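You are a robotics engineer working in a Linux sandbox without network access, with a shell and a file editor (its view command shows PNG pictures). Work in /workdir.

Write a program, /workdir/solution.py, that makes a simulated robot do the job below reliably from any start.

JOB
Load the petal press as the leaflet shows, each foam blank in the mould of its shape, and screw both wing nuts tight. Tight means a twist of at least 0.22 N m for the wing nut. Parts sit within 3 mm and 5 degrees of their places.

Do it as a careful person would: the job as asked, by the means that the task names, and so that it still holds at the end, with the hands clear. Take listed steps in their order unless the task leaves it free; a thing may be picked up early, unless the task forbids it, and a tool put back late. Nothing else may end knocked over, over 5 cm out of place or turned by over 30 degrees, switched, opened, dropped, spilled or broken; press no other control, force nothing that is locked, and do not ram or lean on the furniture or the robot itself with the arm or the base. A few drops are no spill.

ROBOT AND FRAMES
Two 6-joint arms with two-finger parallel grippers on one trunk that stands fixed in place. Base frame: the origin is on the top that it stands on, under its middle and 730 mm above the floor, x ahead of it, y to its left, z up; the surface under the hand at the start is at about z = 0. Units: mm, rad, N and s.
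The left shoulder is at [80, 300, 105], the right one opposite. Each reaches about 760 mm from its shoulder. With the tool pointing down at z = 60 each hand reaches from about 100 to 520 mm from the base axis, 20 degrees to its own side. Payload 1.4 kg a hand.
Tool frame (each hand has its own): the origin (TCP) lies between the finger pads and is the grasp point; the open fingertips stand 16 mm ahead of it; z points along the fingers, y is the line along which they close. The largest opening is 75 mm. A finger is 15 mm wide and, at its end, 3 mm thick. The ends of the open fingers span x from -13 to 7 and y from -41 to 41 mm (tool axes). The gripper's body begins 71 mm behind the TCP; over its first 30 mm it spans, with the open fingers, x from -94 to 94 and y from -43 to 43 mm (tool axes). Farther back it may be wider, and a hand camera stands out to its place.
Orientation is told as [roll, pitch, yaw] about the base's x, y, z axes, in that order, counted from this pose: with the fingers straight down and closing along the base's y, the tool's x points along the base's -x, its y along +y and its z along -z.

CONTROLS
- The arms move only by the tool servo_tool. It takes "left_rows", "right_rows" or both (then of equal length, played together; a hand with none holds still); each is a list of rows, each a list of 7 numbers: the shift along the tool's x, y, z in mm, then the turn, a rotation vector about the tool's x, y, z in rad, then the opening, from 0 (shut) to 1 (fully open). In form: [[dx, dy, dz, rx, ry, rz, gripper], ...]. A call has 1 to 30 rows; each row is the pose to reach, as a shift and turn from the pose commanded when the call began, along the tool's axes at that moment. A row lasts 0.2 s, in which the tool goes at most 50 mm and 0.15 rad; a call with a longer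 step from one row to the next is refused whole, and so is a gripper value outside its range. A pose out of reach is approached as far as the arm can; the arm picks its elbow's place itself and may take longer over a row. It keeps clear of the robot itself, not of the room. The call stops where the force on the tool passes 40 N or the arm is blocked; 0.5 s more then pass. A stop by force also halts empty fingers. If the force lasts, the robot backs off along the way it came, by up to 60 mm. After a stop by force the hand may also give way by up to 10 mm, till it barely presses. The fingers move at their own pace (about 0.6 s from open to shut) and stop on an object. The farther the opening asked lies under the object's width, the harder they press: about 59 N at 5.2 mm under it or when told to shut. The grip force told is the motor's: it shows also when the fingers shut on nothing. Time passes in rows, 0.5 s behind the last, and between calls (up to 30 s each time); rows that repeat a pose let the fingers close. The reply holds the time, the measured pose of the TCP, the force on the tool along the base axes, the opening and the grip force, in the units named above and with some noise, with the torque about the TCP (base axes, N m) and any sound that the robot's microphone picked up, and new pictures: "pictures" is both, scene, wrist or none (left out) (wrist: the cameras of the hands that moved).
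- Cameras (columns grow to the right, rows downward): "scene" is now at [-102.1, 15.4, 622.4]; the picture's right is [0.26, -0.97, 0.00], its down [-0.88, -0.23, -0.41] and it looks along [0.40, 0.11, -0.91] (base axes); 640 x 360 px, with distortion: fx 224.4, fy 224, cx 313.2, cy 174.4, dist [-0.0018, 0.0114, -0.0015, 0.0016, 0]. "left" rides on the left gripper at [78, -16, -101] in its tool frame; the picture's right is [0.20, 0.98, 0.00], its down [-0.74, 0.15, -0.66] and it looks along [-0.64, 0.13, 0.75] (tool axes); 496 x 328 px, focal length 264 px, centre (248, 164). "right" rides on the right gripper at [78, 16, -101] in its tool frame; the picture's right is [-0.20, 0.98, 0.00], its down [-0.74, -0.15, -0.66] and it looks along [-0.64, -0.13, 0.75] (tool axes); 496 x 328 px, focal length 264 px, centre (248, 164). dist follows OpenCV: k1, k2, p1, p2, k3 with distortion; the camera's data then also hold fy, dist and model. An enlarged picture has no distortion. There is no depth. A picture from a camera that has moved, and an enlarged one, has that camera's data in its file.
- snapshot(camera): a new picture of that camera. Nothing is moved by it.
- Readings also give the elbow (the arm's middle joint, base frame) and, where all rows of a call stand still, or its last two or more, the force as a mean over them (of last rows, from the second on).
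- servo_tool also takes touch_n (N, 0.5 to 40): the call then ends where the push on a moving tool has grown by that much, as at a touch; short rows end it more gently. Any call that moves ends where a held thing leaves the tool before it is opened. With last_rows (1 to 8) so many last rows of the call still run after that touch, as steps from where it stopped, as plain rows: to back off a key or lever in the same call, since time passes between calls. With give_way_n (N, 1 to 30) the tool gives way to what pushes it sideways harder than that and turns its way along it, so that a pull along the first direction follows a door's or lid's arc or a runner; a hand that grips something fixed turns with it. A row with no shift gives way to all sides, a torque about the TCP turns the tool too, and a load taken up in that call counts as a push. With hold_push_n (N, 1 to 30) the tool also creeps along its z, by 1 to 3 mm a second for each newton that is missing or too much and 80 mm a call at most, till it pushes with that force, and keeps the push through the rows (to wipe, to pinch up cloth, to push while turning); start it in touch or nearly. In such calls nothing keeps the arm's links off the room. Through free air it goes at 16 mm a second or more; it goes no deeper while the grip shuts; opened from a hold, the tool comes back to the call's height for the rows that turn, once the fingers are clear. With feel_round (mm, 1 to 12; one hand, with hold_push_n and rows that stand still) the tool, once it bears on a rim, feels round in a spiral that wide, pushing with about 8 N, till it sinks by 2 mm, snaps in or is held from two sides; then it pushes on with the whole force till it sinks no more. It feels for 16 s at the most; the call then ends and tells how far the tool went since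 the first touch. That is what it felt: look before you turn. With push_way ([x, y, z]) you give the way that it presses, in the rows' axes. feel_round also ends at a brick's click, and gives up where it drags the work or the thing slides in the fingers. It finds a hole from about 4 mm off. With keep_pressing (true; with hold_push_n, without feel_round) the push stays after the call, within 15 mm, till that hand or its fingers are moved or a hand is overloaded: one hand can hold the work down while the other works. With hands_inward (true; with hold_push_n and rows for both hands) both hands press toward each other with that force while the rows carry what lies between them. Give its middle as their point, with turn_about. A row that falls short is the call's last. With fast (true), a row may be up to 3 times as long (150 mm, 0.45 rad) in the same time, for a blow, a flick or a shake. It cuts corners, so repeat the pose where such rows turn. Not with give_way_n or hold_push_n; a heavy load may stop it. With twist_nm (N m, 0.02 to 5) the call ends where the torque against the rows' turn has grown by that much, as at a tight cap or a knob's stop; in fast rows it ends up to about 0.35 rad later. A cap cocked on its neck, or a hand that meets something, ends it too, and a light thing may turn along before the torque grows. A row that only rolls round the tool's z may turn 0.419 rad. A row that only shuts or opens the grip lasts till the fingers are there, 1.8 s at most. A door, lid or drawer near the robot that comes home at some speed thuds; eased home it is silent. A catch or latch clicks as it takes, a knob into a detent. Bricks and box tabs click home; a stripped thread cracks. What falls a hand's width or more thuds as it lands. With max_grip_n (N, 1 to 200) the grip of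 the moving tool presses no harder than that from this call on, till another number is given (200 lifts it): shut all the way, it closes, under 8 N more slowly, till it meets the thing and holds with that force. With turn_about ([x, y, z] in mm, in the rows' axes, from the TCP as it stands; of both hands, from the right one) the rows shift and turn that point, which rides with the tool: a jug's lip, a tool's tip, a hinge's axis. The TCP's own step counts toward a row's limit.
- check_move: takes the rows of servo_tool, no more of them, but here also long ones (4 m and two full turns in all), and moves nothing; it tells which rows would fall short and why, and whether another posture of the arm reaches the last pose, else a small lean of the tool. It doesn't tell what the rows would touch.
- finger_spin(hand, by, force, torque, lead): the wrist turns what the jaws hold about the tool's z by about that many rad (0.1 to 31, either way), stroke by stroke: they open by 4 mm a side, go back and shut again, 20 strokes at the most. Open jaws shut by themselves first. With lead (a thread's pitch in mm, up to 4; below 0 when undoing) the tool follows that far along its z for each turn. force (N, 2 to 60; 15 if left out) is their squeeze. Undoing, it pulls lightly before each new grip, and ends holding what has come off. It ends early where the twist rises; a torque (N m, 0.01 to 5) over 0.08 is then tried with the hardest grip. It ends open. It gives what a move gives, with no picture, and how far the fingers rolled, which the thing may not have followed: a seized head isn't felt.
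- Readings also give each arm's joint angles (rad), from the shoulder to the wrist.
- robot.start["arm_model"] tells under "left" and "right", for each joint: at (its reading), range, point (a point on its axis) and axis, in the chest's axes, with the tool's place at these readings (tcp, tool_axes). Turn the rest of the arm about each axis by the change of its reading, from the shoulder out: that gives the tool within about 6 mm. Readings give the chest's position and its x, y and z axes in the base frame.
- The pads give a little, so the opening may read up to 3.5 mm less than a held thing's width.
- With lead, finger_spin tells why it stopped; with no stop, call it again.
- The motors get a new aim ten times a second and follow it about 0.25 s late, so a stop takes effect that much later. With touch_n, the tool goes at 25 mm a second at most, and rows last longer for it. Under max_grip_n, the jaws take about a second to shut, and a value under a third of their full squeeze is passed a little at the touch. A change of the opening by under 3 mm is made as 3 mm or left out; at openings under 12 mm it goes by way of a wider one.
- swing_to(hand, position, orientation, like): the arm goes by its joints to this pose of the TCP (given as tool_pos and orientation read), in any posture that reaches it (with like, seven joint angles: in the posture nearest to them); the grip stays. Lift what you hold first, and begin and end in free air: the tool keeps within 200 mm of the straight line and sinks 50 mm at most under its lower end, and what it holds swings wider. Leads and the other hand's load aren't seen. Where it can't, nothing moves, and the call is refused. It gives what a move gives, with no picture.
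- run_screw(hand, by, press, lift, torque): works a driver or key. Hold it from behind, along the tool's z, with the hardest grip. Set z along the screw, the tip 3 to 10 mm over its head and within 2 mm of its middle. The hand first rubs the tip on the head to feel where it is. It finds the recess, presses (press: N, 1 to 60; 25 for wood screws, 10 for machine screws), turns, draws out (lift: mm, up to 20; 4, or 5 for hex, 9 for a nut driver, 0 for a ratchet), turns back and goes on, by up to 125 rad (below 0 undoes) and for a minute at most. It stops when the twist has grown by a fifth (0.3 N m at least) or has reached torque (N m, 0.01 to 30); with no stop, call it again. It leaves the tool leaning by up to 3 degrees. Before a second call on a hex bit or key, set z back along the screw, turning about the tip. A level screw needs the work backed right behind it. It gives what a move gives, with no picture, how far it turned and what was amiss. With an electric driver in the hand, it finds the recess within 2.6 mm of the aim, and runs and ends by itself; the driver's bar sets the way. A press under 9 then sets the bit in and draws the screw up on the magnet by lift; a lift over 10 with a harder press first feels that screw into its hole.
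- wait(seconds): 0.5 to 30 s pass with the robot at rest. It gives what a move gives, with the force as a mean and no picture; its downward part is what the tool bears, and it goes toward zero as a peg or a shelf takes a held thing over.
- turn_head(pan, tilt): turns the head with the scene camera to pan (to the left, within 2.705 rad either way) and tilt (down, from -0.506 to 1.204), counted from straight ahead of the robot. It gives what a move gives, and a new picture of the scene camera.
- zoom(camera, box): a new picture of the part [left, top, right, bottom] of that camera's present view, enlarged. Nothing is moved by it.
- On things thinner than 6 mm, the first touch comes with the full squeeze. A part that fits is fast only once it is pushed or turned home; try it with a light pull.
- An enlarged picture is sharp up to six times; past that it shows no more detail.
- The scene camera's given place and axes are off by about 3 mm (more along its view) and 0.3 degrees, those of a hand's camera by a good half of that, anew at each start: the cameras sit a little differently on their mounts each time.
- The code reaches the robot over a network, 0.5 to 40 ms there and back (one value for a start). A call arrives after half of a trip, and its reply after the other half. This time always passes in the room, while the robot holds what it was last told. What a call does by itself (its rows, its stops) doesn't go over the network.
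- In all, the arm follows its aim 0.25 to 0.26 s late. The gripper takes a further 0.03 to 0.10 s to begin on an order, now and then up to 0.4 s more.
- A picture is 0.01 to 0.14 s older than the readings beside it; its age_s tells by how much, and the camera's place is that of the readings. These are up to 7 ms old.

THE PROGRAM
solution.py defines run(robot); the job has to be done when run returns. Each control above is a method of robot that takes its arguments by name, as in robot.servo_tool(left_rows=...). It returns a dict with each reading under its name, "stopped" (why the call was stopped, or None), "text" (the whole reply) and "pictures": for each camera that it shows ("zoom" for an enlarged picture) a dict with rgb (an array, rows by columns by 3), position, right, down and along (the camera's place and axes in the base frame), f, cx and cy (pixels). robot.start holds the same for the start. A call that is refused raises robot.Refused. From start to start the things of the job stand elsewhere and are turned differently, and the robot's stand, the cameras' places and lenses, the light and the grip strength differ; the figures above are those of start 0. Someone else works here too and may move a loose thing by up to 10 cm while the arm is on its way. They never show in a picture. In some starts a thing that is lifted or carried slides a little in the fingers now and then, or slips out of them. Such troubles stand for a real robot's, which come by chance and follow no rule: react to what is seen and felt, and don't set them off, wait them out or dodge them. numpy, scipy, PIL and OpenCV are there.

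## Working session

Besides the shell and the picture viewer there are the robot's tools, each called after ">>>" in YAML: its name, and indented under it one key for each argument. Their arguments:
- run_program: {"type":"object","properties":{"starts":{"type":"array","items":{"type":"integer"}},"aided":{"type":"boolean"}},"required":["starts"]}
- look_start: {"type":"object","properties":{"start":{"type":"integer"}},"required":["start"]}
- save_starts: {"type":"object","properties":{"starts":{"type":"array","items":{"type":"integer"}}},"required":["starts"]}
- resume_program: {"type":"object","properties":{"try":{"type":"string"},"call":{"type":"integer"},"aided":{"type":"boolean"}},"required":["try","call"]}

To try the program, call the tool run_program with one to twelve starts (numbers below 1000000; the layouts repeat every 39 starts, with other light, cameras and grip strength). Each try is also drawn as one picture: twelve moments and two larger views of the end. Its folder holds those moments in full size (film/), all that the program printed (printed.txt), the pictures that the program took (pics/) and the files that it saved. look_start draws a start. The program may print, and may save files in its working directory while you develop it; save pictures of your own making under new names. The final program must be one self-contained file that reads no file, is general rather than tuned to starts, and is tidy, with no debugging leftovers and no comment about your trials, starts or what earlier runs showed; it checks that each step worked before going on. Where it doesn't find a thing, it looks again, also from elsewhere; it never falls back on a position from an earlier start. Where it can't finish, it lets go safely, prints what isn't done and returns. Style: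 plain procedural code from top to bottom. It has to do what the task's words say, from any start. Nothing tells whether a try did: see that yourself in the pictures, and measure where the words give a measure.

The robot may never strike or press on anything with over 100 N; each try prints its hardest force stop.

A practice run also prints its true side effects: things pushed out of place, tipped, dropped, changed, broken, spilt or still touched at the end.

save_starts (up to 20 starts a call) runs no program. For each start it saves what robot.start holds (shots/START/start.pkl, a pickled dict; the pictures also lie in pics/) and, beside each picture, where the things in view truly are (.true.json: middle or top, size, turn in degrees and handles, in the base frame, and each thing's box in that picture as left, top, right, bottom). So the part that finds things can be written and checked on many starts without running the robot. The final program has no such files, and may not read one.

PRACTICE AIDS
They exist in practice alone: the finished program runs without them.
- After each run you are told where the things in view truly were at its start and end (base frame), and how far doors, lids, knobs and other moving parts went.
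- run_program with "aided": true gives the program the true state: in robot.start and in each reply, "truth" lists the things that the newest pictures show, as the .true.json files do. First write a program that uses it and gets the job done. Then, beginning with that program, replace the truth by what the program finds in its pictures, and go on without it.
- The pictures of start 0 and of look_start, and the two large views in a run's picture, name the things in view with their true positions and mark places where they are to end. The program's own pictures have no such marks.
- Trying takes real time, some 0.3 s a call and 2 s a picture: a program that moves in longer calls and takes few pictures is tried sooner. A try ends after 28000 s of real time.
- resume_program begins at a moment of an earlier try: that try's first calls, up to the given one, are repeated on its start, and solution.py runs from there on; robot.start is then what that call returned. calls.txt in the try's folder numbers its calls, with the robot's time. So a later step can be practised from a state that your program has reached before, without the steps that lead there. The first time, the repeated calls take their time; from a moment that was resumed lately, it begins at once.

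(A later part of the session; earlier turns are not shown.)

```bash
cd /workdir && cat src/1_geometry.py src/2_models.py src/3_filter.py
```

```text
"""Loads the petal press in the leaflet's order and screws both wing nuts tight.

The head camera surveys the table, and the hand cameras measure each thing before it is taken and each
place before something is put there. Every picture is fitted with a wire model of the thing. One Kalman
filter turns these fits into the poses of the things and the errors of the arms and cameras.

Units: mm, rad, N. A pose is a 4 x 4 matrix. A thing's frame lies in the middle of its underside, with x
along its length and z up.
"""
from contextlib import suppress
from functools import lru_cache
from itertools import product
from types import SimpleNamespace

import cv2
import numpy as np
from scipy.linalg import block_diag
from scipy.sparse.csgraph import dijkstra
from scipy.spatial import ConvexHull
from scipy.spatial.transform import Rotation

DEG = np.pi / 180
HANDS = ("left", "right")
S = SimpleNamespace()  # all that the program knows of the robot and the table


class Setback(Exception):
    """A step has gone wrong and has to be begun again."""


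class Slip(Setback):
    """A thing has left the fingers."""


# ---------------------------------------------------------------- poses and solids

def pose(place=(0, 0, 0), turn=(0, 0, 0)):
    T = np.eye(4)
    T[:3, :3] = cv2.Rodrigues(np.asarray(turn, float))[0]
    T[:3, 3] = place
    return T


def frame(place, *axes):
    T = pose(place)
    T[:3, :3] = np.transpose(axes)
    return T


def shift(x=0, y=0, z=0):
    return pose((x, y, z))


def turn(x=0, y=0, z=0):
    return pose(turn=(x, y, z))


def inv(T):
    return frame(-T[:3, 3] @ T[:3, :3], *T[:3, :3])


def apply(T, points):
    return np.asarray(points, float) @ T[:3, :3].T + T[:3, 3]


def nudge(T, d):
    """T after a shift and turn d along its own axes."""
    return T @ pose(d[:3], d[3:])


def between(A, B):
    """The shift and turn along A's axes that lead from A to B."""
    D = inv(A) @ B
    return np.r_[D[:3, 3], Rotation.from_matrix(D[:3, :3]).as_rotvec()]


def heading(T):
    return np.arctan2(T[1, 0], T[0, 0])


def norm(v):
    return np.linalg.norm(v, axis=-1)


def oval(a, b, power=1.0, corners=20):
    t = np.arange(corners) * 2 * np.pi / corners
    return np.c_[a * np.cos(t), b * np.sign(np.sin(t)) * np.abs(np.sin(t)) ** power]


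def solid(corners, spacing=3.0):
    """A convex body: its planes, and points along its edges with the tangent and the two faces' normals."""
    corners = np.array(list(corners), float)
    hull = ConvexHull(corners)
    edges = []
    for face, (triangle, neighbours) in enumerate(zip(hull.simplices, hull.neighbors)):
        for k, other in enumerate(neighbours):
            n1, n2 = hull.equations[face, :3], hull.equations[other, :3]
            if other > face and n1 @ n2 < 0.9999:
                a, b = corners[np.delete(triangle, k)]
                count = max(1, round(norm(b - a) / spacing))
                edges += [[*(a + (b - a) * (i + 0.5) / count), *((b - a) / norm(b - a)), *n1, *n2]
                          for i in range(count)]
    return SimpleNamespace(planes=np.unique(hull.equations.round(6), axis=0), edges=np.array(edges), corners=corners,
                           low=corners.min(axis=0)[:, None], high=corners.max(axis=0)[:, None])


def box(xs, ys, zs, spacing=3.0):
    return solid(product(xs, ys, zs), spacing)


def prism(outline, z0, z1, spacing=3.0):
    return solid([(x, y, z) for x, y in outline for z in (z0, z1)], spacing)


def rim(outline, z):
    """Edge points round a hole in a level face."""
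    along = np.roll(outline, -1, axis=0) - outline
    tx, ty = (along / norm(along)[:, None]).T
    zero = np.zeros(len(outline))
    return np.c_[outline + along / 2, zero + z, tx, ty, zero, zero, zero, zero + 1, -ty, tx, zero]


def shape(solids, rims=()):
    edges = np.vstack([s.edges for s in solids] + list(rims))
    corners = np.vstack([s.corners for s in solids])
    points = np.vstack([corners, edges[:, :3]])
    return SimpleNamespace(solids=solids, edges=edges, corners=corners, points=points, radius=norm(corners).max(),
                           probes=points[np.unique(np.round(points / 4), axis=0, return_index=True)[1]])


def outside(body, points):
    """How far each point lies outside a shape, at the least."""
    return np.min([(points @ s.planes[:, :3].T + s.planes[:, 3]).max(axis=1) for s in body.solids], axis=0)


def gap(a, A, b, B):
    """The distance between shape a at pose A and shape b at pose B, 30 mm at the most."""
    D, least = inv(A) @ B, 30.0
    for body, points in ((a, apply(D, b.probes)), (b, apply(inv(D), a.probes))):
        columns = np.ascontiguousarray(points.T)
        for part in body.solids:
            near = columns[:, np.maximum(part.low - columns, columns - part.high).max(axis=0) < least]
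            least = (part.planes[:, :3] @ near + part.planes[:, 3:]).max(axis=0).min(initial=least)
    return least


def hidden(body, eye, points, margin):
    """Which points the shape, grown by margin, hides from the eye (all in the shape's frame)."""
    result = np.zeros(len(points), bool)
    for s in body.solids:
        a = s.planes[:, :3] @ eye + s.planes[:, 3] - margin
        b = points @ s.planes[:, :3].T + s.planes[:, 3] - margin
        t = a / np.where(a == b, 1e-9, a - b)
        enter = np.where((a > 0) & (b <= 0), t, 0).max(axis=1, initial=0)
        leave = np.where((a <= 0) & (b > 0), t, 1).min(axis=1, initial=1)
        result |= ~((a > 0) & (b > 0)).any(axis=1) & (enter < leave)
    return result


# ---------------------------------------------------------------- the kit

LAYERS = (("blue", "leaf"), ("orange", "lily"), ("teal", "tulip"))  # the leaflet's moulds and blanks, bottom up
STACK = ["base", *(name for colour, blank in LAYERS for name in (colour + " mould", blank, colour + " cover")), "bar"]
BLANKS = {"leaf": (44.5, 17.0, 2.0), "lily": (40.5, 19.5, 1.37), "tulip": (32.5, 21.0, 0.95)}
STUD_X, STUD_R, STUD_TOP = 70.0, 4.0, 118.0
BASE_H, PLATE_H, BAR_H, BLANK_H, WASHER_H = 14.0, 12.0, 14.0, 3.0, 2.0
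BOARD_H, PEDESTAL_H, HOLLOW = 6.0, 14.0, 3.5
HUB_R, HUB_H, PITCH = 8.25, 11.65, 1.25
THREAD_TOP, NUT_SEAT = 109.3, 102.0  # a nut slides on freely down to the first and is screwed down to the second
WING = ((8, 3.2), (13.8, 4.7), (19.6, 12.8), (18.7, 19.2), (17.5, 20.7), (15.7, 21.4), (12.3, 21.1), (10.9, 20.2),
        (6.8, 11.2))  # a wing's outline: radius, height
TIGHT = 0.22
FLAT = ("blank", "washer")


def plate_shape(width, height, rims=()):
    holes = [rim(oval(4.9, 4.9) + (x, 0), height) for x in (-STUD_X, STUD_X)]
    return shape([box((-85, 85), (-width / 2, width / 2), (0, height))], holes + list(rims))


@lru_cache(maxsize=None)
def blank_shape(name, width):
    a, _, power = BLANKS[name]
    return shape([prism(oval(a, width / 2, power), 0, BLANK_H)])


def kit_shapes():
    studs = [prism(oval(STUD_R, STUD_R, corners=16) + (x, 0), BASE_H, STUD_TOP) for x in (-STUD_X, STUD_X)]
    wings = [solid([(x, side * r, z) for r, z in WING for x in (-1.65, 1.65)], 1.5) for side in (-1, 1)]
    shapes = {"base": shape([box((-100, 100), (-50, 50), (0, BASE_H))] + studs), "bar": plate_shape(48, BAR_H)}
    for colour, blank in LAYERS:
        a, b, power = BLANKS[blank]
        shapes[colour + " mould"] = plate_shape(56, PLATE_H, [rim(oval(a + 1, b + 1, power), PLATE_H)])
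        shapes[colour + " cover"] = plate_shape(56, PLATE_H)
        shapes[blank] = blank_shape(blank, 2 * b)
    for k in "12":
        shapes["washer " + k] = shape([prism(oval(12, 12, corners=36), 0, WASHER_H)], [rim(oval(4.7, 4.7), WASHER_H)])
        shapes["nut " + k] = shape([prism(oval(HUB_R, HUB_R, corners=32), 0, HUB_H, 1.5)] + wings)
    return shapes


SHAPES = kit_shapes()


def grip_width(name):
    return 2 * SHAPES[name].points[:, 1].max()


def on_ends(grasp):
    """Whether a tool pose in a thing's frame closes along its z, as on the hub of a nut that lies on its side."""
    return abs(grasp[2, 1]) > 0.7


def open_width(name, grasp=np.eye(4)):
    return 46 if on_ends(grasp) else round(min(grip_width(name) + 14, FULL_OPENING))


def kind_of(name):
    return "blank" if name in BLANKS else name.split()[0] if name.startswith(("base", "washer", "nut")) else "plate"


# ---------------------------------------------------------------- the robot

# Joints, the same way round for both arms: base yaw, shoulder, elbow and wrist pitch, wrist yaw, roll.
ARM_FOOT = {"left": np.array([60.0, 300.0, 0.0]), "right": np.array([60.0, -300.0, 0.0])}
SHOULDER_OUT, SHOULDER_UP, UPPER_ARM, WRIST_LINK = 20.1, 104.9, 264.0, 74.0
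FOREARM, FOREARM_BEND = np.hypot(245.0, 60.0), np.arctan2(60.0, 245.0)
WRIST_IN_TOOL = np.array([-44.0, 0.0, -166.3])
JOINT_LOW = np.array([-2.55, -1.536, 0.035, -1.536, -1.536, -2.059])
JOINT_HIGH = np.array([2.55, 2.059, 3.054, 1.536, 1.536, 2.059])
FULL_OPENING, FINGERTIP = 75.0, 16.0
FINGER = ((13.4, -5.3, -0.3, 2.5), (-13.15, -30.0, 0.8, 7.2), (-56.0, -61.5, 2.5, 25.1))  # z, rear x, inner, outer y
MOUNT = {hand: shift(77.6, 16.1 * side, -101.2) @ turn(z=0.204 * side) @ turn(y=-0.7163) @ turn(z=np.pi / 2)
         for hand, side in zip(HANDS, (-1, 1))}  # the hand cameras in the tool frames
HAND_BODY = shape([box((-94, 8), (-48, 48), (-101, -64), 8)])
DOWN = turn(y=np.pi)  # the tool pointing straight down


@lru_cache(maxsize=None)
def finger_shape(opening, spacing=3.0):
    levels = [[(x, opening / 2 + y, z) for x in (rear, 6.5) for y in (inner, outer)]
              for z, rear, inner, outer in FINGER]
    fingers = shape([solid(np.array(a + b) * (1, side, 1), spacing)
                     for a, b in zip(levels, levels[1:]) for side in (-1, 1)])
    fingers.edges = fingers.edges[(np.abs(fingers.edges[:, 5]) > 0.1) | (fingers.edges[:, 2] > 0)]  # not the seams
    return fingers


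@lru_cache(maxsize=None)
def hand_shape(hand, opening):
    """Fingers, body, wrist motor and camera, for keeping clear of things."""
    y = MOUNT[hand][1, 3]
    parts = [box((-94, 8), (-58, 58), (-101, -56), 8), box((-80, -8), (-36, 36), (-205, -101), 12),
             box((58, 96), (y - 19, y + 19), (-122, -82), 8), box((0, 70), (y - 14, y + 14), (-135, -100), 12)]
    return shape(finger_shape(opening, 5.0).solids + parts)


def other_hand(hand):
    return HANDS[hand == "left"]


def nearer_hand(T):
    return min(HANDS, key=lambda hand: norm(T[:3, 3] - ARM_FOOT[hand]))


def arm_points(hand, q):
    """Shoulder, elbow, wrist pitch joint and wrist centre."""
    out, up = np.array([np.cos(q[0]), np.sin(q[0]), 0]), np.array([0, 0, 1.0])
    points = [ARM_FOOT[hand] + SHOULDER_OUT * out + SHOULDER_UP * up]
    for length, angle in ((UPPER_ARM, q[1]), (FOREARM, q[1] + q[2] - FOREARM_BEND), (WRIST_LINK, q[1] + q[2] + q[3])):
        points.append(points[-1] + length * (np.sin(angle) * out + np.cos(angle) * up))
    return np.array(points)


def arm_shape(hand, q):
    """The arm's pillar and links in the base frame."""
    joints = np.vstack([ARM_FOOT[hand], arm_points(hand, q)])
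    ball = np.array([c for c in product((-1, 0, 1), repeat=3) if any(c)])
    ball = ball / norm(ball)[:, None]
    return shape([solid(np.vstack([a + r * ball, b + r * ball]), 40)
                  for a, b, r in zip(joints, joints[1:], (55, 55, 50, 50))])


def forward(hand, q):
    T = turn(z=q[0]) @ turn(y=q[1] + q[2] + q[3]) @ turn(x=-q[4]) @ turn(z=q[5])
    T[:3, 3] = arm_points(hand, q)[-1] - T[:3, :3] @ WRIST_IN_TOOL
    return T


def backward(hand, T):
    """The joint angles for a tool pose; the arm is stretched out where the pose is too far away."""
    wrist = apply(T, WRIST_IN_TOOL) - ARM_FOOT[hand]
    yaw = np.arctan2(wrist[1], wrist[0])
    M = turn(z=-yaw) @ T
    pitch = np.arctan2(M[0, 2], M[2, 2]) % (2 * np.pi)
    out = np.hypot(*wrist[:2]) - SHOULDER_OUT - WRIST_LINK * np.sin(pitch)
    up = wrist[2] - SHOULDER_UP - WRIST_LINK * np.cos(pitch)
    bend = np.arccos(np.clip((out ** 2 + up ** 2 - UPPER_ARM ** 2 - FOREARM ** 2) / (2 * UPPER_ARM * FOREARM), -1, 1))
    shoulder = np.arctan2(out, up) - np.arctan2(FOREARM * np.sin(bend), UPPER_ARM + FOREARM * np.cos(bend))
    elbow = bend + FOREARM_BEND
    return np.array([yaw, shoulder, elbow, pitch - shoulder - elbow, np.arcsin(np.clip(M[1, 2], -1, 1)),
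                     np.arctan2(M[1, 0], M[1, 1])])


def joint_room(q):
    """How far the joints are from their limits, and the arm from being stretched out or over its own foot."""
    out = (arm_points("left", np.r_[0, q[1:]])[-1] - ARM_FOOT["left"])[0]
    return min((q - JOINT_LOW).min(), (JOINT_HIGH - q).min(), q[2] - FOREARM_BEND - 0.35, (out - 50) / 300)


def read_pose(reply, hand):
    T = pose(reply[hand + "_tool_pos"])
    T[:3, :3] = Rotation.from_euler("xyz", reply[hand + "_orientation"]).as_matrix() @ DOWN[:3, :3]
    return T


# ---------------------------------------------------------------- the filter

# A joint's true angle differs from its reading by its zero, by its backlash and sag, and by a rest, its play.
BACKLASH = np.array([0.15, 0.04, 0.02, 0.045, 0.07, 0.03]) * DEG
SAG = np.array([0.0, 0.27, 0.2, 0.2, 0.13, 0.06]) * DEG
PLAY = np.array([0.09, 0.09, 0.09, 0.13, 0.11, 0.15]) * DEG
HOME = np.array([0, 25, 75, 80, 0, 0]) * DEG  # here the TCP's place is read truly


def spread(x, y, z, roll, pitch, yaw):
    """Standard deviations of a pose, from mm and degrees."""
    return np.array([x, y, z, roll * DEG, pitch * DEG, yaw * DEG])


def reset_state(key, sigma):
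    """Starts an estimate anew: zero, with these standard deviations and no ties to the others."""
    if key not in S.slot:
        S.slot[key] = np.arange(len(sigma)) + len(S.x)
        S.x, S.P = np.r_[S.x, np.zeros(len(sigma))], block_diag(S.P, np.eye(len(sigma)))
    k = S.slot[key]
    S.x[k] = S.P[k, :] = S.P[:, k] = 0
    S.P[k, k] = np.square(sigma)


def start_filter():
    S.slot, S.x, S.P, S.things = {}, np.zeros(0), np.zeros((0, 0)), {}
    reset_state("scene", spread(3, 3, 7, 0.35, 0.35, 0.35))
    for hand in HANDS:
        reset_state(hand + " zeros", np.array([0.7, 0.8, 0.8, 3.2, 2.0, 2.5]) * DEG)
        reset_state(hand + " foot", (30, 20, 15))
        reset_state(hand + " sag", np.array([0.01, 0.2, 0.3, 0.15, 0.12, 0.1]) * DEG)
        reset_state(hand + " backlash", BACKLASH / 2)
        reset_state(hand + " play", PLAY)
        reset_state(hand + " mount", spread(1.5, 1.5, 3, 0.25, 0.25, 0.25))
        insist(lambda x: (tool_at(hand, HOME, x) - forward(hand, HOME))[:3, 3], (2, 1.5, 2), hand)


def joint_errors(hand, q, x):
    """What the true joint angles have beyond the read ones."""
    zeros, sag, backlash, play = (x[S.slot[hand + key]] for key in (" zeros", " sag", " backlash", " play"))
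    pitch = q[1] + q[2] + q[3]
    wrist = np.sin(pitch) * np.cos(q[4])
    elbow = np.sin(q[1] + q[2] - FOREARM_BEND) + 0.4 * wrist
    roll = np.sin(pitch) * np.sin(q[5]) - np.cos(pitch) * np.sin(q[4]) * np.cos(q[5])
    load = np.r_[0, 1.3 * np.sin(q[1]) + elbow, elbow,
                 np.tanh([wrist / 0.3, np.cos(pitch) * np.sin(q[4]) / 0.25, roll / 0.5])]
    return zeros + (SAG + sag) * load - (BACKLASH + backlash) * S.arms[hand].slack + play


def tool_at(hand, q, x=None):
    x = S.x if x is None else x
    return pose(x[S.slot[hand + " foot"]]) @ forward(hand, q + joint_errors(hand, q, x))


def tool_pose(hand, x=None):
    return tool_at(hand, S.arms[hand].q, x)


def joints_for(hand, T):
    """The joint readings at which the tool truly stands at T."""
    q = backward(hand, pose(-S.x[S.slot[hand + " foot"]]) @ T)
    return q - joint_errors(hand, q - joint_errors(hand, q, S.x), S.x)


def holder_pose(holder, x):
    """The pose of what a thing moves with: a hand, the press's base or, as None, the table."""
    return tool_pose(holder, x) if holder in HANDS else thing_pose(holder, x) if holder else np.eye(4)


def held_pose(name, x=None):
    """A thing's pose in the frame of its holder."""
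    return nudge(S.things[name].anchor, (S.x if x is None else x)[S.slot[name]])


def thing_pose(name, x=None):
    return holder_pose(S.things[name].holder, x) @ held_pose(name, x)


def shape_of(name):
    """A thing's shape as it is now: fingers squash a foam blank."""
    holder = S.things[name].holder
    if name in BLANKS and holder in HANDS:
        return blank_shape(name, round(2 * max(S.arms[holder].opening, 10)) / 2 + 0.3)
    return SHAPES[name]


def eye_pose(view, x=None):
    x = S.x if x is None else x
    if view.camera == "scene":
        return nudge(view.given, x[S.slot["scene"]])
    return nudge(tool_pose(view.camera, x) @ MOUNT[view.camera], x[S.slot[view.camera + " mount"]])


def jacobian(function, *owners):
    """The derivative of function(x) by the states of these things, hands or the head."""
    owners = {*owners, *(S.things[name].holder for name in owners if name in S.things)}
    keys = [key for key in S.slot if key in owners or key.split()[0] in owners & set(HANDS)]
    here = function(S.x)
    J = np.zeros((len(here), len(S.x)))
    for i in np.concatenate([S.slot[key] for key in keys]):
        x = S.x.copy()
        x[i] += 1e-5
        J[:, i] = (function(x) - here) / 1e-5
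    return J


def pose_jacobian(function, *owners):
    here = function(S.x)
    return jacobian(lambda x: between(here, function(x)), *owners)


def update(J, information, pull, floor=0):
    """A Kalman update by a measurement of J x, given as its information and information times residual."""
    gain = S.P @ J.T @ np.linalg.inv(np.eye(len(J)) + information @ (J @ S.P @ J.T + floor))
    S.x = S.x + gain @ pull
    S.P = S.P - gain @ information @ J @ S.P
    S.P = (S.P + S.P.T) / 2


def insist(residual, sigma, *owners):
    """Tells the filter that residual(x) is zero within sigma."""
    information = np.diag(1 / np.square(sigma))
    update(jacobian(residual, *owners), information, -information @ residual(S.x))


def loosen(key, sigma):
    S.P[S.slot[key], S.slot[key]] += np.square(sigma)


def set_thing(name, T, sigma, holder=None):
    S.things[name] = SimpleNamespace(anchor=T, holder=holder)
    reset_state(name, sigma)


def attach(name, holder):
    """From now on the thing moves with this holder."""
    def local(x):
        return inv(holder_pose(holder, x)) @ thing_pose(name, x)

    F = np.eye(len(S.x))
    F[S.slot[name]] = pose_jacobian(local, name, holder)
    S.things[name] = SimpleNamespace(anchor=local(S.x), holder=holder)
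    S.x[S.slot[name]] = 0
    S.P = F @ S.P @ F.T


def note_joints(hand, q):
    """Takes new joint readings; a joint that has moved has a new play."""
    arm = S.arms[hand]
    kept = np.exp(-np.abs(q - arm.q) / 0.08)
    k = S.slot[hand + " play"]
    S.x[k] *= kept
    S.P[k, :] *= kept[:, None]
    S.P[:, k] *= kept
    loosen(hand + " play", PLAY * np.sqrt(1 - kept ** 2))
    arm.slack = np.clip(arm.slack + (q - arm.q) / (0.15 * DEG), -1, 1)
    arm.q = q
```

```bash
cd /workdir && cat src/7_handling.py
```

```text
# ---------------------------------------------------------------- looking with the hands

def close_up(hand, name):
    """An enlarged picture of a small thing from a hand's camera; None for a larger thing."""
    if kind_of(name) in ("nut", "washer"):
        return zoom(hand, apply(thing_pose(name), 2.2 * SHAPES[name].points - (0, 0, 15)))
    return None


def viewpoints(hand, target, distance):
    """The postures in which a hand's camera has the target in front of it, clear of the fingers."""
    world, found = obstacles(hand), []
    outward = np.arctan2(*(target - ARM_FOOT[hand])[1::-1])
    ahead = apply(MOUNT[hand], np.array([0, -0.22, 0.975]) * distance)
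    for roll, lean, side in product((0, -40, 40, -80, 80), (0, -30, -15, 15, 30, 45), (0, -20, 20)):
        T = (pose(target, (0, 0, outward)) @ turn(y=-lean * DEG) @ turn(x=side * DEG) @ turn(z=roll * DEG)
             @ DOWN @ pose(-ahead))
        q = joints_for(hand, T)
        steep = (target - apply(T, MOUNT[hand][:3, 3]))[2] < -0.6 * distance
        if steep and joint_room(q) > 4 * DEG and clearance(hand, q, world) > 28:
            found.append(q)
    return found


def calibrate(name, hand, count=4):
    """Learns an arm's errors by looking at a thing from postures that differ as much as they can."""
    centre = apply(thing_pose(name), SHAPES[name].points.mean(axis=0) * 0.6)
    postures = [q for distance in (230, 290) for q in viewpoints(hand, centre, distance)]
    used, seen = [], 0
    while postures and seen < count and len(used) < 2 * count:
        if used:
            postures.sort(key=lambda q: min(norm((q - u) * (2, 2, 2, 1, 2, 1)) for u in used))
        else:
            postures.sort(key=lambda q: abs(q[5]) + abs(q[4]) + abs(q[1:4].sum() - 2.8), reverse=True)
        used.append(postures.pop())
        travel(hand, used[-1], hold=3)
        view = snapshot(hand)
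        if len(used) <= 2:
            observe(view, "fingers")
        seen += bool(observe(view, name, 0.62))
    if not seen:
        del S.things[name]
        raise Setback(f"the {hand} hand doesn't see the {name}")


# ---------------------------------------------------------------- choosing grasps

def tool_on(along, depth, lean):
    """The tool with its fingertips at (along, 0, depth), its camera toward +x and leaning down by so many degrees."""
    tips = shift(along, 0, depth + 6 * abs(np.sin(lean * DEG)))
    return tips @ turn(y=lean * DEG) @ turn(x=np.pi) @ shift(z=-FINGERTIP)


@lru_cache(maxsize=None)
def grasps(kind):
    """The tool's poses on a thing, each with its cost. They close across its y, or on the ends of a nut's hub."""
    if kind == "plate":
        return [(tool_on(x, 1.5, lean), abs(x - 40) / 25 + abs(lean) / 15)
                for x, lean in product(range(-70, 71, 10), (0, 12, -12, 24, -24, 35))]
    if kind == "nut":
        by_wings = [(shift(z=15.5) @ turn(y=lean * DEG) @ turn(x=np.pi) @ shift(z=7.5 - FINGERTIP), abs(lean) / 20)
                    for lean in (0, 12, -12, 24, -24, 35, -35)]
        by_hub = [(shift(z=6.5) @ turn(z=side * lean * DEG) @ turn(y=(tilt - 90) * DEG) @ turn(z=side * np.pi / 2)
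                   @ shift(z=0.5 - FINGERTIP), max((lean - 8) / 10, (8 - lean) / 6) + abs(tilt) / 4)
                  for lean, tilt, side in product((8, -2, 20, 32, -12), (0, 10, -10), (1, -1))]
        return by_wings + by_hub
    return [(tool_on(0, -3 - 6 * abs(np.sin(lean * DEG)) * (kind == "washer"), lean), abs(lean) / 10)
            for lean in (0, 8, -8, 12, 16, -16, 19, 22, -22, 28, 35, -35)]


def holds(hand, name, grasp):
    """Whether the fingers have stopped at the width that this grasp should give."""
    if on_ends(grasp):
        return abs(S.arms[hand].opening - HUB_H) < 2.2
    least = {"plate": 0.85, "blank": 0.6, "washer": 0.85, "nut": 0.94}[kind_of(name)]
    return least * grip_width(name) < S.arms[hand].opening < grip_width(name) + 4


def same_poses(name, T):
    """The poses in which a thing looks as it does at T."""
    count = 12 if kind_of(name) == "washer" else 2
    return [T @ turn(z=2 * np.pi * k / count) for k in range(count)]


def strain(hand, poses, opening, world, leeway=0.0):
    """How poorly the tool fits at these poses: 0 with room to spare, infinite if not at all."""
    spare, clear, body = np.inf, np.inf, hand_shape(hand, opening)
    for T in poses:
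        spare = min(spare, joint_room(joints_for(hand, T)) / DEG + leeway)
        heights = apply(T, body.corners)[:, 2] + np.where(body.corners[:, 2] > -50, 12, -BOARD_H)
        clear = min(clear, heights.min() + leeway)
        if spare < 1.5 or clear < 3:
            return np.inf
    clear = min(clear, *(room(body, T, world) + leeway for T in poses))
    mishaps = sum(4 / (1 + norm(between(poses[0], T) / spread(15, 15, 15, 8, 8, 8)) ** 2)
                  for each, T in S.mishaps if each == hand)
    return np.inf if clear < 2.5 else 10 * np.exp(-(spare - 1.5) / 2.5) + 10 * np.exp(-(clear - 2.5) / 2.5) + mishaps


def perches(T, tips):
    """Whether fingertips at these points would come down on a board beside a thing that has got to the bare table."""
    under, *beside = at_points(S.ground, np.vstack([T[:3, 3], tips])[None])[0]
    return any(height > under + BOARD_H / 2 for height in beside)


def hindrance(name, T, grasp):
    """What is against a grasp on a flat thing that has fallen to the table: leaning fingertips get too little of
    its edge, they may land on a board, and they may have missed it there before."""
    if not has_fallen(name, T) or T[2, 3] > PEDESTAL_H + 6:
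        return 0
    reach, lean = open_width(name) / 2 + 2, np.arccos(np.clip(-grasp[2, 2], -1, 1)) / DEG
    tips = apply(T @ grasp, list(product((-6, 7), (-reach, reach), [FINGERTIP])))
    return 1.5 * max(lean - 12, 0) + 28 * perches(T, tips) + 14 * sum(norm((T - miss)[:2, 3]) < 8 for miss in S.misses)


def easiest(hand, name, T, grasp, rises, world, leeway=0.0):
    """The least strain of a grasp on a thing at T and at these heights above, and the same pose that gives it."""
    lifts = [shift(z=max(rise, 5.5 * (kind_of(name) in FLAT))) for rise in rises]  # fingertips may stand on the table
    options = [(strain(hand, [lift @ same @ grasp for lift in lifts], open_width(name, grasp), world, leeway)
                + hindrance(name, same, grasp), same) for same in same_poses(name, T)]
    return min(options, key=lambda option: option[0])


def present_way(name):
    """The way in which a thing is held, at the cost of the grasp that is most like it."""
    grasp = inv(held_pose(name))
    cost = min(grasps(kind_of(name)), key=lambda option: norm(between(grasp, option[0]) * (1, 1, 1, 60, 60, 60)))[1]
    return SimpleNamespace(hand=S.things[name].holder, grasp=grasp, cost=cost)


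def ways_at(name, poses, rises, only=None):
    """The hands and grasps that can hold a thing at one of these poses, cheapest first."""
    found, world = [], obstacles(ignored=name)
    options = [(only.hand, (only.grasp, only.cost))] if only else product(HANDS, grasps(kind_of(name)))
    for hand, (grasp, cost) in options:
        effort, same = min((easiest(hand, name, T, grasp, rises, world, 1.5 * bool(only)) for T in poses),
                           key=lambda option: option[0])
        found.append(SimpleNamespace(hand=hand, grasp=grasp, pose=same, cost=cost + effort))
    return sorted([way for way in found if np.isfinite(way.cost)], key=lambda way: way.cost)


def best_way(name, T, ways, world):
    """Of these ways, the cheapest one that can also hold the thing at T: its whole cost, the way and the same pose."""
    best = (np.inf, None, None)
    for way in ways:
        if way.cost < best[0]:
            effort, same = easiest(way.hand, name, T, way.grasp, (0, 20), world)
            best = min(best, (way.cost + effort, way, same), key=lambda option: option[0])
    return best


def free_places(name, world):
    """Poses at which a thing can be laid down between the arms, each with its price, cheapest first."""
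    spread_out = SHAPES[name].points[::3] * (1.1, 1.25, 0)
    found, random = [(S.pedestals[name][1], 0)] if name in S.pedestals else [], np.random.default_rng(0)
    for x, y, yaw in random.uniform((80, -220, 0), (340, 260, 2 * np.pi), (900, 3)):
        T = pose((x, y, 0), (0, 0, yaw))
        heights = at_points(S.ground, apply(T, spread_out)[None])
        if np.isnan(heights).mean() > 0.15:
            continue
        uneven = np.nanmax(heights) - np.nanmin(heights) > 1
        T = shift(z=np.nanmax(heights)) @ T
        clear = room(SHAPES[name], T, world)
        if clear > 10 and (kind_of(name) == "plate" or not uneven):
            found.append((T, 3 * uneven + 10 * np.isnan(heights).mean() + (30 - clear) / 8 + max(170 - x, 0) / 30))
    return sorted(found, key=lambda place: place[1])


def best_relay(name, takes, ways, world):
    """Where one of the takes can lay a thing down so that one of the ways can take it up:
    the whole cost, that take and the pose."""
    best, takes = (np.inf, None, None), [way for way in takes if not on_ends(way.grasp)]
    for count, (T, price) in enumerate(free_places(name, world) if takes else ()):
        if best[0] < takes[0].cost + ways[0].cost + 1.5 + count / 15:
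            break
        onward = best_way(name, T, ways[:30], world)[0]
        if price + onward + takes[0].cost < best[0]:
            cost, way, same = best_way(name, T, takes[:30], world)
            best = min(best, (price + onward + cost, way, same), key=lambda option: option[0])
    return best


def best_meeting(name, giver, ways, world):
    """The pose in the air at which the other hand can best take a thing over: the cost, its grasp and that pose."""
    taker, best, random = other_hand(giver.hand), (np.inf, None, None), np.random.default_rng(0)
    for way in sorted(ways, key=lambda each: each.cost + 10 * (each.hand != taker))[:4]:
        for x, y, z, yaw, lean in random.uniform((220, -120, 170, -np.pi, -1.3), (400, 120, 280, np.pi, 1.3), (500, 5)):
            tool = pose((x, y, z), (0, 0, yaw)) @ turn(y=lean) @ DOWN
            for T in same_poses(name, tool @ inv(way.grasp)):
                held = T @ giver.grasp
                cost = way.cost + abs(lean) + z / 100
                cost += strain(giver.hand, [held, held @ shift(z=-50)], open_width(name), world)
                if cost < best[0]:
                    around = world + [placed(*part) for part in limbs(giver.hand, joints_for(giver.hand, held), 20)]
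                    cost += strain(taker, [shift(z=rise) @ tool for rise in (0, 24, 60)], open_width(name), around)
                    best = min(best, (cost, way.grasp, T), key=lambda option: option[0])
    return best


# ---------------------------------------------------------------- taking and putting

GRIP_FORCE = {"plate": 200, "blank": 4, "washer": 15, "nut": 30}
SHOVE = 42  # how far a thing is pushed at a time


def turn_anchor(name, D):
    """Renames a thing's axes by a turn D that leaves its shape the same."""
    F = np.eye(len(S.x))
    F[np.ix_(S.slot[name], S.slot[name])] = block_diag(D[:3, :3].T, D[:3, :3].T)
    S.things[name].anchor = S.things[name].anchor @ D
    S.x, S.P = F @ S.x, F @ S.P @ F.T


def approach(hand, T, height, *asides):
    """Goes above a tool pose, or as near to that as the arm gets, shifted by one of the asides to have it in view."""
    world = obstacles(hand)
    for rise, aside in product((height, 0.6 * height, 0.3 * height), (*asides, (0, 0, 0))):
        q = leaning_joints(hand, shift(z=rise) @ T @ pose(aside), 25)
        if q is not None and clearance(hand, q, world) > 6:
            return travel(hand, q)
    return travel(hand, np.clip(joints_for(hand, shift(z=0.5 * height) @ T), JOINT_LOW, JOINT_HIGH))


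def rise(hand, height, step=15):
    q = leaning_joints(hand, shift(z=height) @ tool_pose(hand), 20)
    straight(hand, shift(z=height) @ tool_pose(hand) if q is None else tool_at(hand, q), step)


def sight(hand, name):
    """Measures a thing where it lies. If it isn't there, it is forgotten, unless this picture shows where it is."""
    seen = observe(close_up(hand, name) or snapshot(hand), name, 0.45 if kind_of(name) in ("nut", "washer") else 0.55)
    if seen is False and not carried(other_hand(hand)):
        del S.things[name]
        recognise(table_map([snapshot(hand)]), hand, name)
        raise Setback(f"the {name} isn't where it was")


def look_at_load(hand, name):
    """Measures how a thing sits in the fingers, where it may have slid."""
    for doubt in (spread(0.4, 0.1, 0.4, 0.3, 0.7, 0.3), stray(name) / 3):
        loosen(name, doubt)
        if observe(close_up(hand, name) or snapshot(hand), name, 0.45):
            return True
    return False


def levelled(T):
    """The pose of a thing that lies flat, with a slight tilt taken for an error of measurement."""
    return pose(T[:3, 3], (0, 0, heading(T))) if T[2, 2] > np.cos(7 * DEG) else T


def give_up_grasp(hand, name, grasp):
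    S.mishaps.append((hand, thing_pose(name) @ grasp))
    S.misses.append(thing_pose(name))
    set_grip(hand, open_width(name, grasp), 3, max_grip_n=200)
    rise(hand, 40)
    loosen(name, spread(5, 5, 2, 3, 3, 8))
    raise Setback(f"the fingers have missed the {name}")


def take(hand, name, grasp):
    """Measures a thing where it lies or where the other hand holds it out, grips it and gets it free."""
    arm, giver, T = S.arms[hand], S.things[name].holder, thing_pose(name)
    turn_anchor(name, inv(T) @ easiest(hand, name, T, grasp, (0, 20), obstacles(hand, name))[1])
    arm.grip = open_width(name, grasp) / FULL_OPENING
    approach(hand, thing_pose(name) @ grasp, 70, (25, 0, 0))
    sight(hand, name)
    if np.isinf(easiest(hand, name, thing_pose(name), grasp, (0,), obstacles(hand, name), 1.5)[0]):
        raise Setback(f"the {name} needs another grasp")
    fallen = has_fallen(name, thing_pose(name))
    for height, step in ((24, 25), (3 + 3 * fallen, 9)):
        straight(hand, shift(z=height) @ thing_pose(name) @ grasp, step)
        sight(hand, name)
    goal = thing_pose(name) @ grasp
    if fallen:  # the lower corners of leaning fingertips go to its middle
        goal = levelled(thing_pose(name)) @ shift(x=np.clip(15 * grasp[2, 0], -4, 4)) @ grasp
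    for lift in (4.5,) if fallen else (0, 2.5):  # fingertips that rub on what bears the thing hold the arm back
        miss = align(hand, shift(z=lift) @ goal, (0, 0, FINGERTIP), spread(1.3, 1.3, 1.2, 2 - fallen, 2, 2), 5)
        if miss < 1.7:
            break
    if fallen:
        sink(hand, tool_pose(hand)[2, 3] - goal[2, 3] + 2)
        print("   stand", tool_pose(hand)[2, 3] - goal[2, 3], thing_pose(name)[2])  #D
    if miss > 6 or fallen and tool_pose(hand)[2, 3] > goal[2, 3] + 5.5:
        give_up_grasp(hand, name, grasp)
    if name in BLANKS:  # the light grip that foam needs would stall where the fingertips rub
        set_grip(hand, 0.87 * grip_width(name))
    set_grip(hand, 0, 3, max_grip_n=GRIP_FORCE[kind_of(name)])
    print(f"   gripped {name}: {arm.opening:.1f} of {grip_width(name):.1f}, {S.reply[hand + '_gripper_force']} N")  #D
    if not holds(hand, name, grasp):
        give_up_grasp(hand, name, grasp)
    attach(name, hand)
    arm.holding = arm.opening
    loosen(name, spread(1.5, 3, 1.5, 2, 2, 3))
    if kind_of(name) == "nut":
        loosen(name, spread(0, 0, 0, 7, 3, 3))
    else:
        insist(lambda x: (held_pose(name, x) @ grasp)[1, [3, 0, 2]], (0.4, DEG, 1.5 * DEG), name)
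    if giver in HANDS:
        set_grip(giver, S.arms[giver].opening + 16, 3, max_grip_n=200)
        straight(giver, tool_pose(giver) @ shift(z=-50), 10)
        park(giver)
    else:
        rise(hand, 25, 8)
    look_at_load(hand, name)
    print("   held", fmt(between(inv(grasp), held_pose(name))))  #D


def hand_over(name, ways):
    """Holds a thing out to the other hand, which takes it in one of these ways."""
    giver = present_way(name)
    cost, grasp, T = best_meeting(name, giver, ways, obstacles(ignored=name))
    print("   meeting", cost, T is not None and (T[:3, 3], T[:3, 2], fmt(between(turn(x=np.pi), grasp))))  #D
    if np.isinf(cost):
        raise Setback(f"the {name} can't be handed over")
    travel(giver.hand, joints_for(giver.hand, T @ giver.grasp))
    look_at_load(giver.hand, name)
    take(other_hand(giver.hand), name, grasp)


def release(hand, name, holder=None):
    """Opens the fingers; the thing may shift as it comes to rest."""
    attach(name, holder)
    set_grip(hand, open_width(name), 3, max_grip_n=200)
    loosen(name, spread(2, 2, 2, 4, 2, 3))


def put_down(hand, name, T):
    approach(hand, T @ inv(held_pose(name)), 35)
    look_at_load(hand, name)
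    straight(hand, shift(z=4) @ T @ inv(held_pose(name)), 10)
    straight(hand, shift(z=-2) @ T @ inv(held_pose(name)), 3, learn=False)
    release(hand, name)
    rise(hand, 45)
    sight(hand, name)


def set_aside(hand):
    """Lays down what a hand is holding at the first free place in reach: level if it can, else as it hangs."""
    name = carried(hand)
    if name:
        world, way, hanging = obstacles(ignored=name), present_way(name), DOWN @ held_pose(name)
        hanging[:3, 3] = 0, 0, hanging[2, 3] + max(FINGERTIP, *-apply(hanging, SHAPES[name].corners)[:, 2])
        rests = [hanging] if on_ends(way.grasp) else [pose(), hanging]
        places = (best_way(name, T @ rest, [way], world) for rest in rests for T, _ in free_places(name, world))
        place = next((same for cost, _, same in places if np.isfinite(cost)), None)
        if place is not None:
            put_down(hand, name, place)


def pushed(name, touch, step):
    """Where a thing ends when a fingertip that sticks to it at this point takes a step."""
    T, points = thing_pose(name), SHAPES[name].points
    gyration = points.var(axis=0).sum() / 2
    for k in range(6):
        middle = apply(T, points.mean(axis=0))
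        lever = (touch + step * k / 6 - middle) * (1, 1, 0)
        slide = (gyration * step + (lever @ step) * lever) / (gyration + lever @ lever) / 6
        T = pose(middle + slide, np.cross(lever, slide) / gyration) @ pose(-middle) @ T
    return T


def awkwardness(name, T, world):
    """How hard a thing is to take at T, and how far that is from where the arms work best."""
    ways = ways_at(name, [T], (0, 20))
    crowded = max(3 - room(SHAPES[name], T, world), 0)
    points = apply(T, SHAPES[name].points)
    stubbed = np.mean(at_points(S.ground, points[None]) > points[:, 2].min() + 4)
    remote = norm(T[:2, 3] - (250, np.clip(T[1, 3], -250, 250)))
    return min([40] + [way.cost for way in ways]) + remote / 10 + crowded + 30 * stubbed


def best_shove(name):
    """The hand that can best push a thing to a better place with its shut fingers, and their poses; or None.
    A push that has been tried at the same spot before counts as worse."""
    T, points, world, around = thing_pose(name), SHAPES[name].points, obstacles(ignored=name), obstacles()
    best, plan, flat = awkwardness(name, T, world) + 3, None, kind_of(name) in FLAT
    asides = (0, -0.6, 0.6) if kind_of(name) in ("plate", "blank") else (0,)
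    for way, aside in product(np.arange(0, 360, 22.5) * DEG, asides):
        line = pose(apply(T, points.mean(axis=0)) * (1, 1, 0), (0, 0, way))
        ahead, across, up = apply(inv(line) @ T, points).T
        lane = np.abs(across - aside * across.max()) < 10
        height = 0.65 * up[lane].min() + 0.35 * up[lane].max() - 1.5 - flat
        touch = apply(line, (ahead[lane].min(), aside * across.max(), height))
        if perches(T, touch + np.outer((-14, 0, SHOVE), line[:3, 0])):
            continue
        left, tried = None, sum(norm(touch + SHOVE * line[:3, 0] - end) < 15 for end in S.shoves)
        for hand, lean, side, roll in product(HANDS, (0, 15, 30, 45, -20), (0, 25, -25), (0, 45, -45, 90, -90)):
            cost = (abs(lean) + abs(side)) / 20 + 10 * tried
            tool = (pose(touch, (0, 0, np.arctan2(*(touch - ARM_FOOT[hand])[1::-1]))) @ turn(y=-lean * DEG)
                    @ turn(x=side * DEG) @ turn(z=roll * DEG) @ DOWN @ shift(z=-FINGERTIP))
            poses = [pose(length * line[:3, 0] + (0, 0, rise + 5 * flat * abs(tool[2, 0]))) @ tool
                     for length, rise in ((-14, 20), (-14, 0), (SHOVE, 0))]
            if cost + (left or 0) < best:
                cost += strain(hand, poses[:2], 0, around, 1.5) / 2 + strain(hand, poses[2:], 0, world, 1.5) / 2
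                if left is None and np.isfinite(cost):
                    left = awkwardness(name, pushed(name, touch, SHOVE * line[:3, 0]), world)
                if cost + (left or 0) < best:
                    best, plan = cost + left, (hand, poses)
    print("   shove", best, plan and (plan[0], plan[1][1][:3, 3], plan[1][2][:3, 3], plan[1][1][:3, 2]))  #D
    return plan


def shove(name, hand, poses):
    """Pushes a thing along the table and finds it again. The poses go with the thing as it is seen from nearby."""
    S.arms[hand].grip, planned = 0.0, thing_pose(name)
    approach(hand, poses[0], 15)
    sight(hand, name)
    S.shoves.append(apply(poses[-1], (0, 0, FINGERTIP)))
    for T in poses:
        straight(hand, pose((thing_pose(name) - planned)[:3, 3]) @ T, 7, learn=False)
    rise(hand, 35)
    if not find(name):
        raise Setback(f"the {name} isn't to be found")


def fetch(name, seats, rises):
    """Takes a thing up so that it can be held at one of the seats, if need be after laying it down elsewhere or
    handing it over. Gives the hand and that seat."""
    ways = ways_at(name, seats, rises)
    for _ in range(8 if ways else 0):
        world, held = obstacles(ignored=name), S.things[name].holder in HANDS
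        if held:
            takes = [present_way(name)]
            way = next(iter(ways_at(name, seats, rises, takes[0])), None)
            cost = way.cost if way else np.inf
        else:
            cost, way, _ = best_way(name, thing_pose(name), ways, world)
            takes = ways_at(name, [thing_pose(name)], (0, 20))
        detour, first, place = best_relay(name, takes if cost > 9 + ways[0].cost else [], ways, world)
        print(f"   plan {name}: {len(ways)} ways from {ways[0].cost:.1f}, direct {cost:.1f}, relay {detour:.1f}")  #D
        push = None if held or takes and takes[0].cost < 26 else best_shove(name)
        if push:
            shove(name, *push)
        elif not takes:
            break
        elif not held:
            if np.isinf(min(cost, detour)):
                way = min(takes, key=lambda each: each.cost + 6 * (each.hand == ways[0].hand))
            elif detour + 5 < cost:
                way = first
            print("   way", way.hand, fmt(between(turn(x=np.pi), way.grasp)))  #D
            take(way.hand, name, way.grasp)
        elif np.isinf(min(cost, detour)):
            hand_over(name, ways)
        elif detour + 5 < cost:
            print("   relay", place[:3, 3], heading(place) / DEG)  #D
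            put_down(first.hand, name, place)
        else:
            return way.hand, way.pose
    raise Setback(f"the {name} is out of reach")
```

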